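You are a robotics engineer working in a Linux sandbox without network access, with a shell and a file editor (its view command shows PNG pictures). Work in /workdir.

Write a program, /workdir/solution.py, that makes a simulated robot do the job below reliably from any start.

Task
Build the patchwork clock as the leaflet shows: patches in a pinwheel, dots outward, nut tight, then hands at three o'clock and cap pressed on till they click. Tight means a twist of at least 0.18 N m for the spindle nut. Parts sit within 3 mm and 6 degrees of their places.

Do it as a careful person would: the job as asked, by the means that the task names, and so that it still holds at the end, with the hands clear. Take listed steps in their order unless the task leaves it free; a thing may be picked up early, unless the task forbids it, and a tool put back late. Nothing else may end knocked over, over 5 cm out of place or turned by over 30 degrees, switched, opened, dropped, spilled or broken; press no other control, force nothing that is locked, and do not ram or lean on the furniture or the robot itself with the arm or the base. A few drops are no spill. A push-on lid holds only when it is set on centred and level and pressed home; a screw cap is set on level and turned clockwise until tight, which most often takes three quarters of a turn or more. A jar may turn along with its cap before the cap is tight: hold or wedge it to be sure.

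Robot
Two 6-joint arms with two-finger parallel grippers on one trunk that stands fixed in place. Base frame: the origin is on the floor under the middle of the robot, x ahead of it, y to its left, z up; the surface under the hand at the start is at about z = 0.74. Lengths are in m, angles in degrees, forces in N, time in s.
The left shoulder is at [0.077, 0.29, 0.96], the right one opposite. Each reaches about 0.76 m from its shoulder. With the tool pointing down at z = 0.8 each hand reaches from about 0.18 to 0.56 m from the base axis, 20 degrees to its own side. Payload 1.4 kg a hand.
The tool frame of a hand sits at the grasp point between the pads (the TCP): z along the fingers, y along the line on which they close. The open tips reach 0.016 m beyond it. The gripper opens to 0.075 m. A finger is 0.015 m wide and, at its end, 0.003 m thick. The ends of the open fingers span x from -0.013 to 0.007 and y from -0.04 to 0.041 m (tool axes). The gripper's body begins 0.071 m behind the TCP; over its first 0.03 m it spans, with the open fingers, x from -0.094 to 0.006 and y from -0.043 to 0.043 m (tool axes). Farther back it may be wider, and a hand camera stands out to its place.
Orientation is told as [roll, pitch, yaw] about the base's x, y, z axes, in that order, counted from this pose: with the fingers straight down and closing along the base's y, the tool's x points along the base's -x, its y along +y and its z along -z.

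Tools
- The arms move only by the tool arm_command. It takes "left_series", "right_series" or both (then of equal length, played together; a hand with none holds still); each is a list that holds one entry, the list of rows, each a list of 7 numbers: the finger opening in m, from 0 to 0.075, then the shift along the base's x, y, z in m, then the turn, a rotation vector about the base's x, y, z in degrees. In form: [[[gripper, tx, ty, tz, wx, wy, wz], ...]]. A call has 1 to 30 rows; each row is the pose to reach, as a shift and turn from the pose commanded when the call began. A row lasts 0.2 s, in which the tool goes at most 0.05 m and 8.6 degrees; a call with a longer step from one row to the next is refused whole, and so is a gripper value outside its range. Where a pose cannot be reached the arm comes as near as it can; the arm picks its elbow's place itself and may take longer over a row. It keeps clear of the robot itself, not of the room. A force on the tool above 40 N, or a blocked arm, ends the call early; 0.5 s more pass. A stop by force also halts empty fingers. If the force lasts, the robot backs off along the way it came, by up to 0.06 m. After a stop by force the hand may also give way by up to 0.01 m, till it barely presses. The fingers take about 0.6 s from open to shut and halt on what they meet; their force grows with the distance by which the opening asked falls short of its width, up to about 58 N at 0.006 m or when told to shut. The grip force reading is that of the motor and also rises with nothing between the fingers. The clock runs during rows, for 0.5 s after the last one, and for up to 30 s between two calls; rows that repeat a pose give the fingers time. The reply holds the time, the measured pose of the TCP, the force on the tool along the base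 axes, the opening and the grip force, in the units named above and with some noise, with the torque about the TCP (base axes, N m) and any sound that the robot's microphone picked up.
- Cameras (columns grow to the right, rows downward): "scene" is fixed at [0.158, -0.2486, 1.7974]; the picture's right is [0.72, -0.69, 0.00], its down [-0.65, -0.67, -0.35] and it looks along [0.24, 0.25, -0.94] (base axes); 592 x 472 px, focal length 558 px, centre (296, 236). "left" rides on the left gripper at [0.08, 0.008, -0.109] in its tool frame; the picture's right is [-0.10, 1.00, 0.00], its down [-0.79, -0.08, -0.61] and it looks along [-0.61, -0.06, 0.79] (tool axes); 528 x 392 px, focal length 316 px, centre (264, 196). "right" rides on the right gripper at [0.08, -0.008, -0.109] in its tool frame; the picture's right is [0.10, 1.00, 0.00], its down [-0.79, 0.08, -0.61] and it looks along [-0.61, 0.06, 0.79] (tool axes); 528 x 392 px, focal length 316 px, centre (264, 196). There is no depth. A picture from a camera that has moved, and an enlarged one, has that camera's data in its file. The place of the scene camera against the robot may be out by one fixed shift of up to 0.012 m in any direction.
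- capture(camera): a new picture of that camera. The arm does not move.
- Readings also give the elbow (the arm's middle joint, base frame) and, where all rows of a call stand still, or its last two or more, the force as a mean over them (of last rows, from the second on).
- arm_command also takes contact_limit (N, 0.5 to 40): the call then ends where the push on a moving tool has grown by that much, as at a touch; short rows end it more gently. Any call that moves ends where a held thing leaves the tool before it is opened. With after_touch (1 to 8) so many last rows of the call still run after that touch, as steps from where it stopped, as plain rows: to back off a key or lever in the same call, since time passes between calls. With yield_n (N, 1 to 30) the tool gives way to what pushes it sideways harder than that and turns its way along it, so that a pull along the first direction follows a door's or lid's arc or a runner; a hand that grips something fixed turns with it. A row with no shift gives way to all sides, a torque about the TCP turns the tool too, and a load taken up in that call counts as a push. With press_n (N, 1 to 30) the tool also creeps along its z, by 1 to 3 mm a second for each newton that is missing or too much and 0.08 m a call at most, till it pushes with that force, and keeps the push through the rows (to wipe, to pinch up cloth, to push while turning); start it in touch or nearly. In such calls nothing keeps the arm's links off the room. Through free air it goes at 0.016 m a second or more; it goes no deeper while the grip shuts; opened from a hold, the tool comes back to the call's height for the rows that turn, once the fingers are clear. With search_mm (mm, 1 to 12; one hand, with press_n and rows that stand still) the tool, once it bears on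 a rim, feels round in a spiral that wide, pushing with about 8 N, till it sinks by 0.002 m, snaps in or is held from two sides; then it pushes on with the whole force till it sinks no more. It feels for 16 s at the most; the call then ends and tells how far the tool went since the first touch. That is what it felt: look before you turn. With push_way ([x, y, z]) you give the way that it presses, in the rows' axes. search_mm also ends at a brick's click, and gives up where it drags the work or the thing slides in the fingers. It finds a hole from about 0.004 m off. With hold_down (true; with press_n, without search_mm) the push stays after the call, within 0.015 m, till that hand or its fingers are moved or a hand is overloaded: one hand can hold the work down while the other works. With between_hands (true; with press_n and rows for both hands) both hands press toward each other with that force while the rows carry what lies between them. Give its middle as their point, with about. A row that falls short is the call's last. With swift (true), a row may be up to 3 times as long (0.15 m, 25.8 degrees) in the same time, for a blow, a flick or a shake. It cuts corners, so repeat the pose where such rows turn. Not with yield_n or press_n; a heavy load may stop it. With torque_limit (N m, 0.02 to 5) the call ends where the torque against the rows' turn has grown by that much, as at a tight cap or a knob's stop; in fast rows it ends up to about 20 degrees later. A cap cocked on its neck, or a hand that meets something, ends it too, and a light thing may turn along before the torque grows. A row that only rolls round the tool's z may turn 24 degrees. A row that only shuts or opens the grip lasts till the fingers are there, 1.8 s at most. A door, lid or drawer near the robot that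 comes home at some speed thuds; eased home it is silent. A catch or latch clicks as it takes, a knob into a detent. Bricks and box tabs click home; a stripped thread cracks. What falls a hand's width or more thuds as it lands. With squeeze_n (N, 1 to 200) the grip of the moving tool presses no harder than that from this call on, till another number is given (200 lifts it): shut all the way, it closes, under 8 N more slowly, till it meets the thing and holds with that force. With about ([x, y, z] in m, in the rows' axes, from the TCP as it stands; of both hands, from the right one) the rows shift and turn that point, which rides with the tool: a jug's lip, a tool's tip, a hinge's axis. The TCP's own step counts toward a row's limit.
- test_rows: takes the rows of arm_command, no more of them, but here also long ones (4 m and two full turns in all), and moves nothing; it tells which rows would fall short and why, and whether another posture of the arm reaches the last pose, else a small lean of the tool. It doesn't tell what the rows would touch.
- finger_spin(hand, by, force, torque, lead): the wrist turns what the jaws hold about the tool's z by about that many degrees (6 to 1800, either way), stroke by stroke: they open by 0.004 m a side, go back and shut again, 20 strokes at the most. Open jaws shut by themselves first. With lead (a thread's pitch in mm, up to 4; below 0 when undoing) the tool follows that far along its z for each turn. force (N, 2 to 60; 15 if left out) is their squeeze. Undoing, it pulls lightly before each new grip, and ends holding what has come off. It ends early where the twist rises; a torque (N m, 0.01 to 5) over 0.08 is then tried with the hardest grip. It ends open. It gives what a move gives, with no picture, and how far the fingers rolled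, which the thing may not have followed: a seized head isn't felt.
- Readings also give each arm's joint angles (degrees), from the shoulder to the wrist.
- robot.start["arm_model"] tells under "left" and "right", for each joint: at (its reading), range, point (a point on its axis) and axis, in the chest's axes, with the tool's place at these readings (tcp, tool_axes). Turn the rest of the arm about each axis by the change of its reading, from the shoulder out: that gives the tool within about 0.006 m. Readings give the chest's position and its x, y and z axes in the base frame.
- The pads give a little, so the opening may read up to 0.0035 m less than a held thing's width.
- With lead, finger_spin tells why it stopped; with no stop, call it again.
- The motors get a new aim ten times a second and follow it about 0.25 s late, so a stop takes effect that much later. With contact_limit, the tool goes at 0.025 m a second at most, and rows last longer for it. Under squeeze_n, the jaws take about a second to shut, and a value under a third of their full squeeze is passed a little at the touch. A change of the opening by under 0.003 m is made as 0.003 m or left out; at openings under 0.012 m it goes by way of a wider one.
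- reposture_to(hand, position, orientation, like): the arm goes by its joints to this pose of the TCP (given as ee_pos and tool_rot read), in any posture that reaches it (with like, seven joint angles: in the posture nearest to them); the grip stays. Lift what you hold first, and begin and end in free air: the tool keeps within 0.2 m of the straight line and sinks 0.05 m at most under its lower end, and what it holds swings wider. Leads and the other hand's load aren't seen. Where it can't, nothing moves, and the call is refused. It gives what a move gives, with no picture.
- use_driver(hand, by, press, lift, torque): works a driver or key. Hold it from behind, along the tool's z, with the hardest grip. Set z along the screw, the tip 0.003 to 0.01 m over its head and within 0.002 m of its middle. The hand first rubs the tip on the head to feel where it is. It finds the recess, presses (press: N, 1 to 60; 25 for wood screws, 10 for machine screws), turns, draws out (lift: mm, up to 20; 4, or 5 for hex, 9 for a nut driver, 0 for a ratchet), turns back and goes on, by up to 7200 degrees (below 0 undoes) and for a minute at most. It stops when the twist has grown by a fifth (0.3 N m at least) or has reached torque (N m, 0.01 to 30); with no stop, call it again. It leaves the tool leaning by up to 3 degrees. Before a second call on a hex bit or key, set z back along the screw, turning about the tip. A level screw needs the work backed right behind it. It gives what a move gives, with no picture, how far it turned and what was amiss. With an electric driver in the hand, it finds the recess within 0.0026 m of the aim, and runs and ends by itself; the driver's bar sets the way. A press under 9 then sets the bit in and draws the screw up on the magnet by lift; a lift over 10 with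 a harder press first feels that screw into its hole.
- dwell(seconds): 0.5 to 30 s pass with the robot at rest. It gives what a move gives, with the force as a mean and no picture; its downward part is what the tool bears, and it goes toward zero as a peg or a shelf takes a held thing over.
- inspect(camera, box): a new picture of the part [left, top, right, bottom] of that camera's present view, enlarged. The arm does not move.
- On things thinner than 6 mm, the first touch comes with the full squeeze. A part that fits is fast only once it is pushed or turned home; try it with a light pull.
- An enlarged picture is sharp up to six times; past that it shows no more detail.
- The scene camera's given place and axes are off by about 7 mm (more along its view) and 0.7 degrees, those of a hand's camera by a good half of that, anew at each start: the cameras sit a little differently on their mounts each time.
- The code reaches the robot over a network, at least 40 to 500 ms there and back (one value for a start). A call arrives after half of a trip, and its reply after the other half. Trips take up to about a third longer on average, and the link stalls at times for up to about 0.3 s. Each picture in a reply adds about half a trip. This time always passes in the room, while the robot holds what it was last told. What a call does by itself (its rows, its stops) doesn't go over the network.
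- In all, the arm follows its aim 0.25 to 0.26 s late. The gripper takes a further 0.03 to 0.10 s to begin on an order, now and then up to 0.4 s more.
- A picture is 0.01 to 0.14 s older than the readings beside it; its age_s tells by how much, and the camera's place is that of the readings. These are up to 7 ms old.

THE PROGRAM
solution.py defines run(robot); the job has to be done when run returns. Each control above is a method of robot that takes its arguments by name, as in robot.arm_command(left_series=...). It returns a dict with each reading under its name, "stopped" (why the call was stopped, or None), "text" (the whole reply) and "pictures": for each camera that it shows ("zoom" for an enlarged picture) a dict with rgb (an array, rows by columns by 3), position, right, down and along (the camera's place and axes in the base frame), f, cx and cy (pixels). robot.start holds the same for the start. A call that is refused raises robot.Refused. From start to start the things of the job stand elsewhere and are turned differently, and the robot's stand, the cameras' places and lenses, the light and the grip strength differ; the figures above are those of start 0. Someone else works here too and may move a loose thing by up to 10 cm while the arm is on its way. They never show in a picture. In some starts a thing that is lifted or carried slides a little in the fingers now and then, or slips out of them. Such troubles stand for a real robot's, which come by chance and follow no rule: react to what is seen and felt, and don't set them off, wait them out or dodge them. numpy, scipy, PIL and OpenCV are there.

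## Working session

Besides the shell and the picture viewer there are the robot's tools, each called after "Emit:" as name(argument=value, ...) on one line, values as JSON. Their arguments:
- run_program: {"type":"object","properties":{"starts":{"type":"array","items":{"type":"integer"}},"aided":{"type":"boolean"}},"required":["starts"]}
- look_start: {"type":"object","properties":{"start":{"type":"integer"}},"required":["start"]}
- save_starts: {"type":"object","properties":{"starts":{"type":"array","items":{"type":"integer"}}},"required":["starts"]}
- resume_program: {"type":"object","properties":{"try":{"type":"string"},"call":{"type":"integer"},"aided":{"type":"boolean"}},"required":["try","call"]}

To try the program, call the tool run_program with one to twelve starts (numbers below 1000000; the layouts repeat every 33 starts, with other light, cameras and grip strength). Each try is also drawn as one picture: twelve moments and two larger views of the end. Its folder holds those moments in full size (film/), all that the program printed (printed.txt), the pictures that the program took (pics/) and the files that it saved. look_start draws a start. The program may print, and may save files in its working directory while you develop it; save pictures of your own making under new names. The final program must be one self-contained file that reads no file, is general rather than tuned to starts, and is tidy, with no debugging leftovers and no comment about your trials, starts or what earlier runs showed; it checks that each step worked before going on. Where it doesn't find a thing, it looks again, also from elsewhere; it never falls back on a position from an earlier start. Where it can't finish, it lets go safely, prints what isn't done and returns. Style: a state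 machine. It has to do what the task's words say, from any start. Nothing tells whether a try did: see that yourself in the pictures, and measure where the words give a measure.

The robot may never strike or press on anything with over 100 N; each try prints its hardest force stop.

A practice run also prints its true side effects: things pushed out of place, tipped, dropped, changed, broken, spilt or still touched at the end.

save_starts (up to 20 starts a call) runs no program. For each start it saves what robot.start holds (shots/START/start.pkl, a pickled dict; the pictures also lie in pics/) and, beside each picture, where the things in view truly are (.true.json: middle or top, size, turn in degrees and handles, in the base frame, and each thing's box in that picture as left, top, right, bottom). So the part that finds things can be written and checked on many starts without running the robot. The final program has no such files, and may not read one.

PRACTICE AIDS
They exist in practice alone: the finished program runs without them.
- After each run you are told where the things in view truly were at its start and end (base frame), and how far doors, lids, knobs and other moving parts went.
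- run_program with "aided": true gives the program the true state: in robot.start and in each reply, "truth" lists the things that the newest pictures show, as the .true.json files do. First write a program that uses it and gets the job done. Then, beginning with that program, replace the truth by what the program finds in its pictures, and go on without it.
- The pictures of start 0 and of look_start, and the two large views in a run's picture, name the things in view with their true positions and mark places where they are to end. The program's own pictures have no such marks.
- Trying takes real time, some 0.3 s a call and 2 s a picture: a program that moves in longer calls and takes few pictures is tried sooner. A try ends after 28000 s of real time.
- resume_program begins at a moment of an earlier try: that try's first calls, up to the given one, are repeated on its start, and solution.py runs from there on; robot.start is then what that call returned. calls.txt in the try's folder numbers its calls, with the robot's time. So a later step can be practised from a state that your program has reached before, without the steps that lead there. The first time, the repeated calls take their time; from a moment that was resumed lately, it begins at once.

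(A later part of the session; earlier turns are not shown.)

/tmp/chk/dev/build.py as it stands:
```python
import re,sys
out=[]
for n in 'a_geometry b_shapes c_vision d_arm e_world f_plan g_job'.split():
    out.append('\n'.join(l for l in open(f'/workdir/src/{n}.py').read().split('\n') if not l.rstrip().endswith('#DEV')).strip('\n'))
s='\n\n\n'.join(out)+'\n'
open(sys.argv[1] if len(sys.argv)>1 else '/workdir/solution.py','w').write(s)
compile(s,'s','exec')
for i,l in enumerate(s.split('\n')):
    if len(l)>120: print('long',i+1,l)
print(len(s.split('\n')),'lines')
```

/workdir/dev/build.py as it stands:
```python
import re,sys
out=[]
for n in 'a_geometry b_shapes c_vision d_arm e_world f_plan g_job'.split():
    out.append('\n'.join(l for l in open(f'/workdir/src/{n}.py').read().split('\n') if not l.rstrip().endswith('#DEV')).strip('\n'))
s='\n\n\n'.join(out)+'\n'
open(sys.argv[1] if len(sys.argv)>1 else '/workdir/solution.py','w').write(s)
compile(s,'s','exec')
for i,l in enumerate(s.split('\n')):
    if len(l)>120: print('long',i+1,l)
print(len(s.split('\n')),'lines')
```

```bash
cd /workdir && cat src/f_plan.py
```

```text
from e_world import *  #DEV


# ---------------------------------------------------------------- planning

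HOVER = 32.0
STROKE_HOVER = 16.0
SLIDE = 45.0
TAMPING_OVAL = (13, 5)  # how far the fingers rub along and across a strip
RELAY_COST = 3.0
PITCHES = (-42, -30, -20, -10, 0, 6, 12, 18, 24, 30, 36, 42)
HUB_FACET = 22.5  # a hand's hub rolls in the fingers unless it is gripped at a multiple of this angle
TRUNK_FRONT, TRUNK_TOP = 165.0, 960.0
FINGER_Z, FINGER_REAR, FINGER_THICKNESS = np.array(FINGER_SECTIONS)[::-1].T


def gripper_corners(opening):
    half = [(x, opening / 2 + y, z) for z, rear, thick in FINGER_SECTIONS
            for x in (rear, FINGER_FRONT) for y in (0, thick)]
    half = np.array(half + [(6, 48, -57), (-94, 48, -57), (99, 32, -94), (113, 32, -114)])
    return np.r_[half, half * (1, -1, 1)]


def clearance(T, narrowest, widest, points):
    """How far the gripper stays from some points while its fingers move between two openings."""
    x, y, z = apply(inv(T), points).T
    y = np.abs(y)
    finger = np.max([x - FINGER_FRONT, 0.75 * (np.interp(z, FINGER_Z, FINGER_REAR) - x), narrowest / 2 - y,
                     y - widest / 2 - np.interp(z, FINGER_Z, FINGER_THICKNESS), z - FINGER_Z[-1]], axis=0)
    palm = np.max([np.abs(x + 44) - 53, y - 51, z + 54], axis=0)
    camera = np.max([np.abs(x - 56) - 60, y - 36, z + 88], axis=0)
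    return np.min([finger, palm, camera], initial=50)


OUTER_CORNERS = gripper_corners(50)


def strain(arm, T, fine=False):
    """The cost of a tool pose for its nearness to the joints' limits and the trunk; fine work needs a bent elbow."""
    q = arm.joints_for(T)
    if q is None or T[1, 3] * arm.side < -230:
        return math.inf
    cost = 2.5 * np.exp(-np.minimum(q - LOWEST, HIGHEST - q) / (5, 5, 8, 4, 5, 5)).sum()
    cost += fine * 1.8 * math.exp((38 - q[2]) / 9)
    if T[0, 3] < 380:
        corners = apply(forward(arm.side, q), OUTER_CORNERS)
        gap = np.maximum(corners[:, 0] - TRUNK_FRONT, corners[:, 2] - TRUNK_TOP).min()
        cost += 4 * math.exp(-gap / 10) if gap > -10 else math.inf
    return cost


def grasp_pose(part, azimuth, pitch, along=0.0):
    """The tool in the part's frame; the azimuth is the way that the camera faces."""
    R = ry(-pitch) @ DOWN
    lowest = min((R @ (x, 0, FINGER_Z[-1]))[2] for x in (FINGER_FRONT, FINGER_REAR[-1]))
    pad = R @ (0.5 + max(pitch, 0) / 12, 0, 12)
    return pose(rz(azimuth)) @ pose(R, (along - pad[0], 0, part.tips - lowest))


def width_across(part, grasp):
    return np.ptp(part.body @ grasp[:3, 1])


@dataclass
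class Choice:
    """An arm, a pose (its meaning is the planner's), the opening that has room there, and a cost."""
    cost: float = math.inf
    arm: Arm = None
    T: np.ndarray = None
    opening: float = WIDE_OPEN


def cheapest(choices):
    return min([Choice(), *choices], key=lambda choice: choice.cost)


class Planner:
    """Weighs the ways to take one part and to put it somewhere."""

    def __init__(self, bench, arms, part):
        self.bench, self.arms, self.part = bench, arms, part
        self.points = bench.obstacles(part.shape)
        self._near = {}

    def room(self, T, width, rise):
        """The cost of a tool pose and of the way to it for their nearness to things, and the best opening."""
        key = tuple(np.rint(T[:2, 3] / 40))
        if key not in self._near:
            self._near[key] = self.points[norm(self.points[:, :2] - np.multiply(key, 40), axis=1) < 140]
        points, found = self._near[key], []
        corners = apply(T, gripper_corners(width + 10))
        if corners[:, 2].min() < TABLE - 0.5 or self.bench.near_leaflet(corners):
            return math.inf, 0
        points = points[points[:, 2] > corners[:, 2].min() - 0.5]
        for spare, penalty in ((8, 0), (5, 0.3), (3, 1.0)):
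            opening = min(width + 2 * spare, WIDE_OPEN)
            gap = min(clearance(shifted(T, rise * share), width, opening, points) for share in (0, 0.35))
            found.append((penalty + 4 * math.exp(-gap / 1.5) if gap > -1.5 else math.inf, opening))
            if gap > 4:
                break
        return min(found)

    def grasps(self, any_way=False):
        """Grasps with their costs; any_way adds those that are only fit for moving the part about."""
        part = self.part
        step = {"square": 90, "patch": 90, "strip": 90 if any_way else 180, "hand": HUB_FACET}.get(part.kind, 15)
        offsets = (0, -10) if part.kind in ("strip", "patch") and not any_way else (0,)
        for azimuth, pitch, along in itertools.product(np.arange(0, 360, step), PITCHES, offsets):
            over_blade = part.kind == "hand" and abs(wrap(azimuth, 180)) > 30
            grasp = shifted(grasp_pose(part, azimuth, pitch, along), 1.7 * over_blade * Z)
            if any_way:
                yield ((pitch - 6) / 26) ** 2 + 1.5 * over_blade, grasp
            elif not over_blade:
                yield self.unfitness(grasp) - along / 25, grasp

    def unfitness(self, grasp):
        """The cost of seating a part with a grasp that gives the camera a poor view of it."""
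        pitch = math.atan2(-grasp[2, 0], -grasp[2, 2]) / DEG
        askew = abs(math.asin(np.clip(grasp[0, 1], -1, 1))) / DEG
        if askew > {"strip": 50, "hand": 35}.get(self.part.kind, 90):
            return math.inf
        return ((pitch - 6) / 14) ** 2 + self.part.shape.bladed * (askew / (25 if grasp[0, 0] > 0 else 17)) ** 2

    def taking(self, arm, T, grasp):
        """The best way to close on the part at a pose; the choice's pose is the tool's in the part's frame."""
        tool, width, found = T @ grasp, width_across(self.part, grasp), []
        slope, pivot = math.asin(tool[2, 1]) / DEG, pose(p=apply(tool, TIPS))
        fair_roll = 6 if self.part.kind == "strip" else 12  # a strip flips between fingers that meet it aslant
        for lift, roll in itertools.product((0, 2.5, 5), (0,) if tilt_of(T) < 1 else (0, slope / 2, slope)):
            rolled = pivot @ pose(turn(unit(np.cross(Z, tool[:3, 1])) * roll), lift * Z) @ inv(pivot) @ tool
            rise = way_out(rolled)
            cost = (roll / fair_roll) ** 2 + lift ** 3 / 20 + (angle(rolled[:3, 2], -Z) / 50) ** 2
            cost += strain(arm, rolled, True)
            if cost < cheapest(found).cost and strain(arm, shifted(rolled, rise)) < math.inf:
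                crowding, opening = self.room(rolled, width + 9 * abs(roll) * DEG, rise)
                found.append(Choice(cost + crowding, arm, inv(T) @ rolled, opening))
        return cheapest(found)

    def seating(self, arm, grasp):
        """The best seat for the part when it is held so; the choice's pose is the seat."""
        width, found = width_across(self.part, grasp), []
        for seat in self.bench.free_seats(self.part):
            tool = self.bench.clock @ seat @ grasp
            cost = strain(arm, self.bench.clock @ self.part.above(seat) @ grasp)
            if cost < math.inf:
                found.append((max(cost, strain(arm, tool, True)), seat, tool))
        best = Choice()
        for cost, seat, tool in sorted(found, key=lambda entry: entry[0]):
            if cost + 0.05 < best.cost:
                crowding, opening = self.room(tool, width, 30 * Z)
                best = cheapest([best, Choice(cost + crowding, arm, seat, opening)])
        return best

    @cached_property
    def seatable(self):
        """Each arm and grasp with which the part could be seated, with its cost."""
        found, known = [], {}
        for arm, (cost, grasp) in itertools.product(self.arms, self.grasps()):
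            key = (arm.name, round(grasp[2, 0], 3)) if self.part.symmetry < 360 else len(known)
            if key not in known:
                known[key] = self.seating(arm, grasp).cost
            found.append((cost + known[key], arm, grasp))
        return sorted((entry for entry in found if entry[0] < math.inf), key=lambda entry: entry[0])

    def direct(self, T, limit=math.inf):
        """The best way to take the part from a pose straight to its seat."""
        best = Choice()
        for cost, arm, grasp in self.seatable:
            if cost + 0.1 < min(best.cost, limit):
                choice = self.taking(arm, T, grasp)
                best = cheapest([best, replace(choice, cost=choice.cost + cost + self.shunned(arm, grasp))])
        return best

    def shunned(self, arm, grasp):
        return sum(1.5 for name, failed in self.part.failed_grasps
                   if name == arm.name and norm(step_between(failed, grasp)[3:]) < 20)

    @cached_property
    def free_places(self):
        """Level places with room round them, those that are easiest for both arms first."""
        cells = np.array(list(itertools.product(range(280, 500, 20), range(-200, 320, 20), [TABLE])), float)
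        things = self.points[self.points[:, 2] > TABLE + 6.5]
        gaps = cKDTree(things[:, :2]).query(cells[:, :2])[0] - norm(self.part.shape.corners[:, :2], axis=1).max()
        levels = np.array([self.bench.level(cells, margin) for margin in (-28, 28)])
        cells[:, 2] = levels[0]
        costs = np.hypot(cells[:, 0] - 60, np.abs(cells[:, 1]) + 300) / 40 + 6 * np.exp(-gaps / 20)
        places = []
        for i in np.argsort(costs):
            if gaps[i] > 10 and levels[0, i] == levels[1, i] and not self.bench.over_clock(cells[i]):
                if len(places) < 3 and all(norm(cells[i] - place) > 65 for place in places):
                    places.append(cells[i])
        return places

    @cached_property
    def stages(self):
        """Poses on the table from which the part could go straight to its seat, with the cost of that."""
        poses = [pose(rz(yaw), place - self.part.foot * Z) for place in self.free_places
                 for yaw in range(0, self.part.symmetry or 1, 30)]
        found = [(self.direct(T).cost, T) for T in poses]
        return sorted(((cost, T @ pose(rz(yaw))) for cost, T in found if cost < math.inf
                       for yaw in range(0, 360, self.part.symmetry or 30)), key=lambda entry: entry[0])

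    def staging(self, arm, grasp):
        """The best place to set the part down when it is held so; the choice's pose is the part's."""
        best, lowest = Choice(), apply(grasp, gripper_corners(width_across(self.part, grasp) + 10))[:, 2].min()
        for cost, T in self.stages:
            fall = max(0, TABLE + 1 - T[2, 3] - lowest)
            tool = shifted(T @ grasp, fall * Z)
            cost += strain(arm, tool) if fall < 6 else math.inf
            if cost + 0.1 < best.cost and strain(arm, shifted(tool, way_out(tool))) < math.inf:
                crowding, opening = self.room(tool, width_across(self.part, grasp), way_out(tool))
                best = cheapest([best, Choice(cost + crowding, arm, T, opening)])
        return best

    def righting(self, arm, grasp):
        """The best way to let go of the part so that it falls toward upright; the choice's pose is the part's."""
        part, width, leans = self.part, width_across(self.part, grasp), []
        load, gripper = apply(inv(grasp), part.shape.corners), gripper_corners(width + 12)
        for pitch, roll in itertools.product(range(-64, 65, 8), range(-56, 57, 8)):
            R = rx(roll) @ ry(-pitch) @ DOWN
            height = max(-(load @ R[2]).min(), 1 - (gripper @ R[2]).min())
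            tilt = tilt_of(part.upright(pose(R) @ inv(grasp)))
            falling = apply(inv(grasp), part.body) if part.shape.bladed and tilt < 70 else load
            leans.append((tilt / 8 + (height + (falling @ R[2]).min()) / 3 + abs(pitch) / 100, R, height))
        best = Choice()
        for cost, R, height in sorted(leans, key=lambda entry: entry[0])[:80]:
            for place, yaw in itertools.product(self.free_places, range(0, 360, 30)) if cost + 0.5 < best.cost else ():
                tool = pose(rz(yaw) @ R, place + height * Z - rz(yaw) @ R @ load.mean(0) * (1, 1, 0))
                effort = strain(arm, tool) + strain(arm, shifted(tool, way_out(tool)))
                if cost + effort < best.cost:
                    crowding, opening = self.room(tool, width, way_out(tool))
                    best = cheapest([best, Choice(cost + effort + crowding, arm, tool @ inv(grasp), opening)])
        return best

    def tamping(self, seat):
        """The tool's best pose in the clock's frame for pressing on an end of a strip, on each end in turn."""
        points, found = apply(inv(self.bench.clock), self.points), []
        points, end = points[points[:, 2] > FACE_TOP + 2], 22 if self.part.fastenings % 2 else -22
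        for azimuth, pitch in itertools.product(range(0, 360, 30), (6, 18)):
            T, innermost = (seat @ shifted(grasp_pose(self.part, azimuth, pitch), (along, 0, 11))
                            for along in (end + 4 * math.cos(azimuth * DEG), -TAMPING_OVAL[0]))
            gap = min(clearance(shifted(tool, -4 * Z), 0, 0, points) for tool in (T, innermost))
            cost = abs(wrap(azimuth, 180)) / 100 + 2 * math.exp(-gap / 2) if gap > 0 else math.inf
            found += [Choice(cost + strain(arm, self.bench.clock @ shifted(T, HOVER * Z), True), arm, T, 0.0)
                      for arm in self.arms]
        return cheapest(found)

    def tumbled_grasp(self):
        """The grasp with which a part that lies on its side or back can be turned farthest toward upright."""
        part, found = self.part, []
        up = max((sign * axis for axis in (X, Y, Z) for sign in (1, -1)), key=lambda axis: part.T[2, :3] @ axis)
        past_middle = min(np.ptp(part.body @ up) / 2 - 2, 6)
        lying = pose(turn_onto(Z, up), part.hub - up * part.tips)
        azimuths = range(0, 360, 15 if up[2] and not part.symmetry else 90)
        for arm, azimuth, pitch in itertools.product(self.arms, azimuths, (-42, -25, 0, 15, 30, 42)):
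            grasp = lying @ grasp_pose(part, azimuth, pitch)
            by_faces, along_blade = abs(grasp[2, 1]) > 0.5, part.shape.bladed and abs(grasp[0, 1]) > 0.5
            grasp = grasp if by_faces else shifted(grasp, -up * past_middle)
            choice = Choice() if along_blade else self.taking(arm, part.T, grasp)
            if choice.arm:
                poor_view = part.shape.bladed and by_faces and grasp[0, 0] < 0
                toppling = part.kind == "strip" and abs(grasp[0, 1]) < 0.5
                cost = self.righting(arm, grasp).cost + self.shunned(arm, grasp) + 1.5 * poor_view + 5 * toppling
                found.append(replace(choice, cost=choice.cost + cost))
        return cheapest(found)

    def first_grasp(self):
        """The grasp that begins the best way to the seat, straight or by a stage on the table."""
        if tilt_of(self.part.T) > TUMBLED:
            return self.tumbled_grasp()
        if self.bench.threaded(self.part, self.part.T):
            return self.direct(self.part.T)
        best = self.direct(self.part.T)
        if self.seatable and best.cost > self.seatable[0][0] + RELAY_COST * (1 + self.part.relays):
            takings = []
            for arm, (cost, grasp) in itertools.product(self.arms, self.grasps(True)):
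                choice = self.taking(arm, self.part.T, grasp)
                cost += choice.cost + self.shunned(arm, grasp) + RELAY_COST * (1 + self.part.relays)
                takings.append((replace(choice, cost=cost), grasp))
            for choice, grasp in sorted(takings, key=lambda entry: entry[0].cost):
                if self.stages and choice.cost + self.stages[0][0] + 0.2 < best.cost:
                    best = cheapest([best, replace(choice, cost=choice.cost + self.staging(choice.arm, grasp).cost)])
        return best if best.arm else self.tumbled_grasp()

    def touching(self):
        """The best way to set the shut fingers on top of the part; the choice's pose is the tool's."""
        part, way, found = self.part, self.way_free(), []
        top = np.r_[apply(part.T, part.hub)[:2], apply(part.T, part.shape.corners)[:, 2].max()]
        for arm, yaw, pitch, roll in itertools.product(self.arms, range(0, 360, 30), *[range(-45, 46, 15)] * 2):
            R = rz(yaw) @ rx(roll) @ ry(-pitch) @ DOWN
            tool = pose(R, top - FINGER_Z[-1] * R[:, 2])
            cost = angle(R[:, 2], -Z) / 15 + strain(arm, tool, True) + self.shunned(arm, inv(part.T) @ tool)
            if cost < cheapest(found).cost and strain(arm, shifted(tool, way_out(tool))) < math.inf:
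                crowding = max(self.room(shifted(tool, share * way), 0, way_out(tool))[0] for share in (0, 0.5, 1))
                found.append(Choice(cost + 3 * crowding, arm, tool, 0.0))
        return cheapest(found)

    def way_free(self):
        """The slide over the table that takes the part away from other things and toward easy reach."""
        place = apply(self.part.T, self.part.hub)
        things = self.points[self.points[:, 2] > self.bench.level(place[None])[0] + 3]
        ways = at_height(circle(SLIDE, 24), 0)
        x, y, _ = (place + ways).T
        gaps = cKDTree(things[:, :2]).query(np.c_[x, y])[0] - self.part.shape.span / 2
        return ways[(np.hypot(x - 380, y / 2) / 10 + np.exp(-gaps / 15)).argmin()]


def longest_stroke(arm, nut, place):
    """The grasp from which an arm turns the nut at a place farthest; the choice's pose is in the room's axes."""
    found = []
    for pitch in (14, 20, 26, 32):
        grasps = [shifted(grasp_pose(nut, heading(arm, place) + swing, pitch), 1.5 * Z)
                  for swing in range(-130, 131, 5)]
        angles = [arm.joints_for(shifted(grasp, place + STROKE_HOVER * Z)) for grasp in grasps]
        usable = [q is not None and (np.minimum(q - LOWEST, HIGHEST - q) > 6).all() for q in angles]
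        for end in np.flatnonzero(usable):
            length = len(list(itertools.takewhile(bool, usable[end::-1])))
            cost = pitch / 2 - length + 4 * strain(arm, shifted(grasps[end], place), True)
            found.append(Choice(cost, arm, grasps[end], 50))
    return cheapest(found)


def heading(arm, point):
    return math.atan2(point[1] - 300 * arm.side, point[0] - 60) / DEG


def way_out(tool):
    """The step from a grasp to the pose from which it is approached."""
    return HOVER * unit(Z - 2 * tool[:3, 2])


def viewpoint(arm, target, distance, swing=0.0, roll=0.0, pitch=0.0):
    """Joint angles at which an arm's camera sees a point above its fingertips, leaning out as far as it must."""
    sight = arm.mount[:3, :3] @ unit(np.array([0, -0.25, 1]))
    for ease, lean in itertools.product((1, 0.6, 0), (0, 6, -6, 12, -12, 18, -20, 24, 30, 36)):
        R = rz(heading(arm, target) + ease * swing) @ ry(-pitch - lean) @ rx(ease * roll) @ DOWN
        T = pose(R, target - R @ (arm.mount[:3, 3] + distance * sight))
        T[2, 3] = max(T[2, 3], CLOCK_FLOOR + SPINDLE_TOP + 55)
        q = arm.joints_for(T)
        if q is not None and T[1, 3] * arm.side > -180 and 200 < T[0, 3] < 570 and strain(arm, T) < 4:
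            return q
    return None
```

```bash
cd /workdir && cat src/d_arm.py
```

```text
from c_vision import *  #DEV


# ---------------------------------------------------------------- the arms

LOWEST = np.array([-120, -80, 24, -85, -85, -115])
HIGHEST = np.array([120, 112, 168, 85, 85, 115])
# The leads that keep a joint sliding and creeping, and the least one-row pulse that moves it; forward, then backward.
SLIDING = np.array([[0.55, 1.6, 0.85, 1.4, 1.3, 0.9], [0.55, 2.0, 1.2, 1.35, 1.3, 0.95]])
CREEPING = np.array([[0.6, 1.8, 0.85, 1.2, 1.25, 0.85], [0.6, 2.5, 1.15, 1.35, 1.25, 0.9]])
BREAKAWAY = np.array([[0.9, 2.5, 1.3, 1.4, 1.6, 1.1], [0.9, 3.1, 1.5, 1.3, 1.6, 1.1]])
PULSE_GAIN = np.array([0.55, 0.85, 0.85, 0.45, 0.5, 0.55])
STIFFNESS = np.array([80, 80, 80, 10, 10, 10]) * DEG
WIDE_OPEN = 75.0
TIPS = 12 * Z  # the point between the fingertips, in the tool's frame


class Trouble(Exception):
    """A step did not work."""


class Stopped(Trouble):
    """A move was ended early by what the arm felt."""


def linkage(side, q):
    """A point on each joint's axis, the axes, and the tool's pose."""
    R1 = rz(q[0])
    R2 = R1 @ ry(q[1])
    R3 = R2 @ ry(q[2] - 90)
    R4 = R3 @ ry(q[3] - 90)
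    R5 = R4 @ rx(q[4])
    R = R5 @ rz(q[5]) @ DOWN
    points = np.cumsum([(60, 300 * side, 960), R1[:, 0] * 20, R2[:, 2] * 264, R3 @ (245, 0, 60),
                        R4[:, 2] * -74, (0, 0, 0), R @ (44, 0, 166.3)], axis=0)
    return points[:6], np.array([Z, R1[:, 1], R1[:, 1], R1[:, 1], R4[:, 0], R5[:, 2]]), pose(R, points[6])


def forward(side, q):
    return linkage(side, q)[2]


def inverse(side, T):
    """The joint angles that give a pose of the tool, or None if it is too far away."""
    upper, fore = 264, math.hypot(245, 60)
    wrist = T[:3, 3] - T[:3, :3] @ (44, 0, 166.3) - (60, 300 * side, 960)
    swing = math.atan2(wrist[1], wrist[0]) / DEG
    M = rz(-swing) @ T[:3, :3] @ DOWN
    pitch = math.atan2(M[0, 2], M[2, 2])
    out, up = math.hypot(*wrist[:2]) + 74 * math.sin(pitch) - 20, wrist[2] + 74 * math.cos(pitch)
    bend = (out ** 2 + up ** 2 - upper ** 2 - fore ** 2) / (2 * upper * fore)
    if abs(bend) > 1:
        return None
    bend = math.acos(bend)
    shoulder = math.atan2(out, up) - math.atan2(fore * math.sin(bend), upper + fore * math.cos(bend))
    elbow = bend + math.atan2(60, 245)
    return np.array([swing * DEG, shoulder, elbow, pitch + math.pi - shoulder - elbow,
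                     math.atan2(-M[1, 2], math.hypot(M[1, 0], M[1, 1])), math.atan2(M[1, 0], M[1, 1])]) / DEG


def jacobian(side, q, point):
    points, axes, _ = linkage(side, q)
    return np.c_[np.cross(axes, point - points) * DEG, axes].T


def drag(leads, q, direction):
    """The leads that move the joints some way at some angles; the shoulder's friction grows with the arm's reach."""
    points = linkage(1, q)[0]
    load = (1, 0.27 + norm((points[3] - points[1])[:2]) / 590, 1, 1, 1, 1)
    return np.where(direction > 0, *leads) * np.clip(direction / 0.03, -1, 1) * load


def camera_pose(picture):
    u, _, v = np.linalg.svd(np.array([picture["right"], picture["down"], picture["along"]]).T)
    return pose(u @ v, np.array(picture["position"]) * 1000)


class Arm:
    """One arm, steered joint by joint so that each joint's friction can be allowed for."""

    def __init__(self, robot, name):
        self.robot, self.name, self.side = robot, name, 1 if name == "left" else -1
        self.sliding, self.creeping, self.breakaway = SLIDING.copy(), CREEPING.copy(), BREAKAWAY.copy()
        self.offsets, self.boost, self.bracing = np.zeros(6), np.zeros(6), {-1: 0.0, 0: 0.0, 1: 0.0}
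        self.opening, self.clicked = WIDE_OPEN, False
        self._read(robot.start)
        self.aim, self.first_picture = self.q, robot.start["pictures"][name]
        self.mount = inv(self.tool) @ camera_pose(self.first_picture)
        self.rest = inverse(self.side, pose(DOWN, (250, 400 * self.side, 970)))

    def _read(self, reply):
        def reading(key):
            return np.array(reply[f"{self.name}_{key}"], float)

        roll, pitch, yaw = reading("tool_rot")
        T = pose(rz(yaw) @ ry(pitch) @ rx(roll) @ DOWN, reading("ee_pos") * 1000)
        q = (np.delete(reading("joint angles"), 2) - (0, 0, 0, 0, 90, 0)) * (-self.side, 1, 1, 1, self.side, self.side)
        J = jacobian(self.side, q, T[:3, 3])
        self.q = q + np.linalg.solve(J.T @ J + 4 * np.eye(6), J.T @ step_between(forward(self.side, q), T))
        self.width, self.twist = 1000 * float(reading("grip_width")), reading("ft_torque")[2]
        self.force, self.torque = reading("ft_force"), reading("ft_torque")  #DEV
        self.clicked |= any(sound in str(reply.get("heard")) for sound in ("snap", "click"))
        heard(self, reply)  #DEV

    @property
    def tool(self):
        return self.tool_at(self.q)

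    @property
    def tips(self):
        return apply(self.tool, TIPS)

    @property
    def camera(self):
        return self.tool @ self.mount

    @property
    def empty(self):
        return self.width < 1

    def tool_at(self, q):
        return forward(self.side, q + self.offsets)

    def joints_for(self, T):
        q = inverse(self.side, T)
        if q is None or (q - self.offsets < LOWEST).any() or (q - self.offsets > HIGHEST).any():
            return None
        return q - self.offsets

    def jacobian(self, point):
        return jacobian(self.side, self.q + self.offsets, point)

    def lead_for(self, point, force, q):
        """How far the joints' aims must lead at some angles to push a point down with a force."""
        return -force / 1000 / DEG * jacobian(self.side, q + self.offsets, point)[2] / STIFFNESS

    def synchronise(self):
        """Aims the arm at where it stands, so that the aim is known."""
        T = forward(self.side, self.q)
        R = T[:3, :3] @ DOWN
        angles = [math.atan2(R[2, 1], R[2, 2]) / DEG, -math.asin(R[2, 0]) / DEG, math.atan2(R[1, 0], R[0, 0]) / DEG]
        self.aim = self.q
        self._read(self.robot.reposture_to(hand=self.name, position=(T[:3, 3] / 1000).tolist(), orientation=angles))

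    def spaced(self, start, targets, pace=44.0, turn_pace=7.8):
        """The targets, with rows put between them so that none is too long."""
        rows = []
        for target in targets:
            step = np.abs(target - start).max() / 15
            for q in (start, target):
                speed = jacobian(self.side, q, forward(self.side, q)[:3, 3]) @ (target - start)
                step = max(step, norm(speed[:3]) / pace, norm(speed[3:]) / turn_pace)
            rows += list(np.linspace(start, target, int(step) + 2)[1:])
            start = target
        return rows

    def play(self, aims, **options):
        """Aims the joints at each of the given angles in turn, a row each."""
        aims = self.spaced(self.aim, np.clip(aims, LOWEST - 3, HIGHEST + 3))
        while aims:
            start, rows = forward(self.side, self.aim), []
            while aims and len(rows) < 30 and not (rows and norm(rows[-1][4:]) > 165):
                self.aim = aims.pop(0)
                step = step_between(start, forward(self.side, self.aim))
                rows.append([self.opening / 1000, *(step[:3] / 1000).tolist(), *step[3:].tolist()])
            reply = self.robot.arm_command(**{f"{self.name}_series": [rows]}, **options)
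            self._read(reply)
            if reply["stopped"] or "out of reach" in reply["text"]:
                self.synchronise()
                aims = self.spaced(self.aim, aims)
            if reply["stopped"]:
                raise Stopped(f"the {self.name} arm was stopped: {reply['stopped']}")

    def sinking(self, point):
        """How a point that rides with the tool moves for each millimetre that the shoulder alone lowers it."""
        way = self.jacobian(point)[:3, 1]
        return way / -way[2]

    def sink(self, point, depth, force):
        """Lowers a point from the shoulder by a depth, pushes with a force and eases off; tells how far it sank."""
        before, shoulder, rate = self.q, np.eye(6)[1], self.jacobian(point)[2]
        start, lead = before + drag(self.sliding, before, shoulder), self.lead_for(point, force, before)
        end = start - shoulder * depth / rate[1]
        self.play([*np.linspace(start, end, 3), *np.linspace(end, end + lead, 4 + int(force / 6))[1:], end + lead])
        note("  sank", depth, force, self.q - before, self.jacobian(point)[:3] @ (self.q - before), self.force)  #DEV
        self.ease_off()
        return rate @ (before - self.q)

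    def ease_off(self):
        """Ends any push, so that the fingers do not lurch when they open."""
        self.play([self.q])

    def circling(self, point, step, count):
        """Joint angles that take the tool clockwise round and down a thread through a point, as far as it can go."""
        path, tool = [], shifted(self.tool, -point)
        for turned in step * np.arange(1, count + 1):
            q = self.joints_for(pose(rz(-turned), point - Z * THREAD_LEAD * turned / 360) @ tool)
            if q is None or (q < LOWEST + 4).any():
                break
            path.append(q)
        return path

    def bear_along(self, path, point, force, **options):
        """Moves through joint angles while pushing a point down; the push stays."""
        steps = np.diff(path, axis=0, prepend=[self.q])
        aims = [q + drag(self.sliding, q, step) + self.lead_for(point, force, q) for q, step in zip(path, steps)]
        self.play(aims + aims[-1:], **options)

    def rub(self, shifts, point, force):
        """Takes the tool through some shifts from where it stands, while pushing a point down; the push stays."""
        path = [self.joints_for(shifted(self.tool, shift)) for shift in shifts]
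        self.bear_along([q for q in path if q is not None] or [self.q], point, force)

    def glide(self, targets, pace=30.0, free=True):
        """Moves through joint targets with a lead against friction, which moves in free air refine."""
        if np.abs(targets - self.q).max() < 6:
            path, leads, usual = np.linspace(self.q, targets[-1], 6)[1:], self.creeping, CREEPING
        else:
            path, leads, usual = np.array(self.spaced(self.q, targets, pace, 6.5)), self.sliding, SLIDING
        steps = np.diff(path, axis=0, prepend=[self.q])
        aims = [q + drag(leads, q, step) for q, step in zip(path, steps)]
        q0 = self.q  #DEV
        self.play([self.q + 0.7 * drag(leads, self.q, steps[0])] + aims + [aims[-1], path[-1]])
        moved("glide", self, q0, path, leads.copy(), free)  #DEV
        if free:
            for joint in np.flatnonzero(np.abs(steps[-3:].sum(0)) * (np.abs(steps[-1]) > 0.1) > 0.8):
                way = int(steps[-1, joint] < 0)
                leads[way, joint] += 0.25 * np.clip((path[-1] - self.q)[joint] * (1 - 2 * way), -0.6, 0.6)
            np.clip(leads, 0.4 * usual, 1.8 * usual, out=leads)

    def line_to(self, T, pace=12.0, free=True):
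        start = self.tool
        step = step_between(start, T)
        shares = np.linspace(0, 1, int(max(norm(step[:3]) / pace, norm(step[3:]) / 6)) + 2)[1:]
        path = [inverse(self.side, stepped(start, step * share)) for share in shares]
        if any(q is None for q in path):
            raise Trouble("a straight move is out of reach")
        self.glide([q - self.offsets for q in path], pace * 1.2, free)

    def nudge(self, change, free=True):
        """Moves joints by less than their dead bands, with a pulse of one row."""
        start, sign = self.q, np.sign(change) * (np.abs(change) > 0.025)
        boost = np.maximum(self.boost * sign, 0) * (not free)
        pulse = drag(self.breakaway, start, sign) + sign * (boost + np.abs(change) / PULSE_GAIN)
        # A jerk of the shoulder shakes a stretched elbow loose, unless that is braced against it.
        pulse[2] += self.bracing[sign[1]]
        self.play([start, start + pulse, start + change])
        if not sign[2]:
            self.bracing[sign[1]] = np.clip(pulse[2] - 0.4 * np.clip(self.q[2] - start[2], -1.2, 1.2), -1, 1)
        self.boost = sign * np.minimum(boost + 0.3, 1.2) * ((self.q - start) * sign < 0.3 * np.abs(change))
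        moved("nudge", self, start, change, self.breakaway.copy(), free)  #DEV
        if free:
            for joint in np.flatnonzero(sign):
                short = (start + change - self.q)[joint] * sign[joint] / PULSE_GAIN[joint]
                self.breakaway[int(sign[joint] < 0), joint] += 0.5 * np.clip(short, -0.6, 0.6)
            self.breakaway = np.clip(self.breakaway, 0.5 * BREAKAWAY, 1.9 * BREAKAWAY)

    def correct(self, point, error, tolerance, free=True):
        """Moves a point that rides with the tool by a small step, with the finest joints that will do."""
        if norm(error[:3]) > 10 or norm(error[3:]) > 5:
            self.line_to(stepped(pose(p=point), error) @ shifted(self.tool, -point), 8, free)
            return
        J, wanted = self.jacobian(point) / tolerance[:, None], error / tolerance
        for joints in ([3, 4], [3, 4, 5], [0, 3, 4, 5], [1, 3, 4], [1, 3, 4, 5], [0, 1, 3, 4, 5], list(range(6))):
            change, A = np.zeros(6), J[:, joints]
            change[joints] = np.linalg.solve(A.T @ A + 0.01 * np.eye(len(joints)), A.T @ wanted)
            if np.abs(J @ change - wanted).max() < 0.85:
                break
        if np.abs(change).max() > 1.5:
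            self.glide([self.q + change], 8, free)
        else:
            self.nudge(change, free)

    def open_to(self, opening):
        self.opening = min(opening, WIDE_OPEN)
        self.play([self.q] * 3)

    def grip(self, squeeze):
        self.opening, self.clicked = 0.0, False
        self.play([self.q] * 7, squeeze_n=squeeze)

    def _view(self, picture):
        return View(picture, self.camera, gripper_hulls(self.width, inv(self.mount)))

    def shows(self, points):
        return self._view(self.first_picture).shows(points)

    def look(self):
        return self._view(self.robot.capture(camera=self.name)["pictures"][self.name])

    def zoom(self, points, margin):
        """An enlarged picture that holds some points of the room and a margin round them."""
        full, points = self.first_picture, apply(inv(self.camera), points)
        centre = np.array([full["cx"], full["cy"]])
        pixels = full["f"] * points[:, :2] / np.maximum(points[:, 2:], 1) + centre
        half = np.ptp(pixels, axis=0) / 2 + margin * full["f"] / max(points[:, 2].mean(), 1)
        half = centre * np.clip((half / centre).max(), 1 / 6, 1)
        middle = np.clip((pixels.min(0) + pixels.max(0)) / 2, half, 2 * centre - half)
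        box = [round(value) for value in (*(middle - half), *(middle + half))]
        return self._view(self.robot.inspect(camera=self.name, box=box)["pictures"]["zoom"])


def fit_offsets(arms, sightings):
    """Sets the joint offsets and camera tilts with which all sightings of the clock agree; gives the misfit."""
    tips = pose(p=15 * Z)

    def settings(x, arm):
        own = x[4:].reshape(2, 9)[arms.index(arm)]
        return own[:6], tips @ pose(turn(own[6:])) @ inv(tips) @ arm.mount

    def residuals(x):
        clock, rows = pose(rz(x[3]), x[:3] + CLOCK_FLOOR * Z), []
        for arm, q, T in sightings:
            offsets, mount = settings(x, arm)
            rows += list(step_between(clock, forward(arm.side, q + offsets) @ mount @ T) * (1, 1, 1, 4, 4, 4))
        return np.r_[rows, x[2] / 0.3, x[4:] / np.tile([2] * 6 + [0.4] * 3, 2)]

    if any(sum(seen is arm for seen, _, _ in sightings) < 2 for arm in arms):
        raise Trouble("too few views of the clock")
    arm, q, T = sightings[0]
    first = arm.tool_at(q) @ arm.mount @ T
    result = least_squares(residuals, np.r_[first[:2, 3], 0, yaw_of(first), np.zeros(18)], loss="soft_l1", f_scale=2)
    for arm in arms:
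        arm.offsets, arm.mount = settings(result.x, arm)
    note("offsets", result.x, result.fun[:6 * len(sightings)].reshape(-1, 6).std(0))  #DEV
    return np.abs(result.fun[:6 * len(sightings)]).max()
```

```bash
cd /workdir && python3 dev/build.py && cp solution.py dev/sol_072.py && diff dev/sol_069.py solution.py; tar czf src_ctx14a.tgz src; grep -n "DEV\|note(\|open(\|pickle\|truth" solution.py | head
```

```text
2578 lines
1006c1006
<         self.play([self.q])
---
>         self.ease_off()
1008a1009,1012
>     def ease_off(self):
>         """Ends any push, so that the fingers do not lurch when they open."""
>         self.play([self.q])
> 
1966a1971
>         self.arm.ease_off()
```

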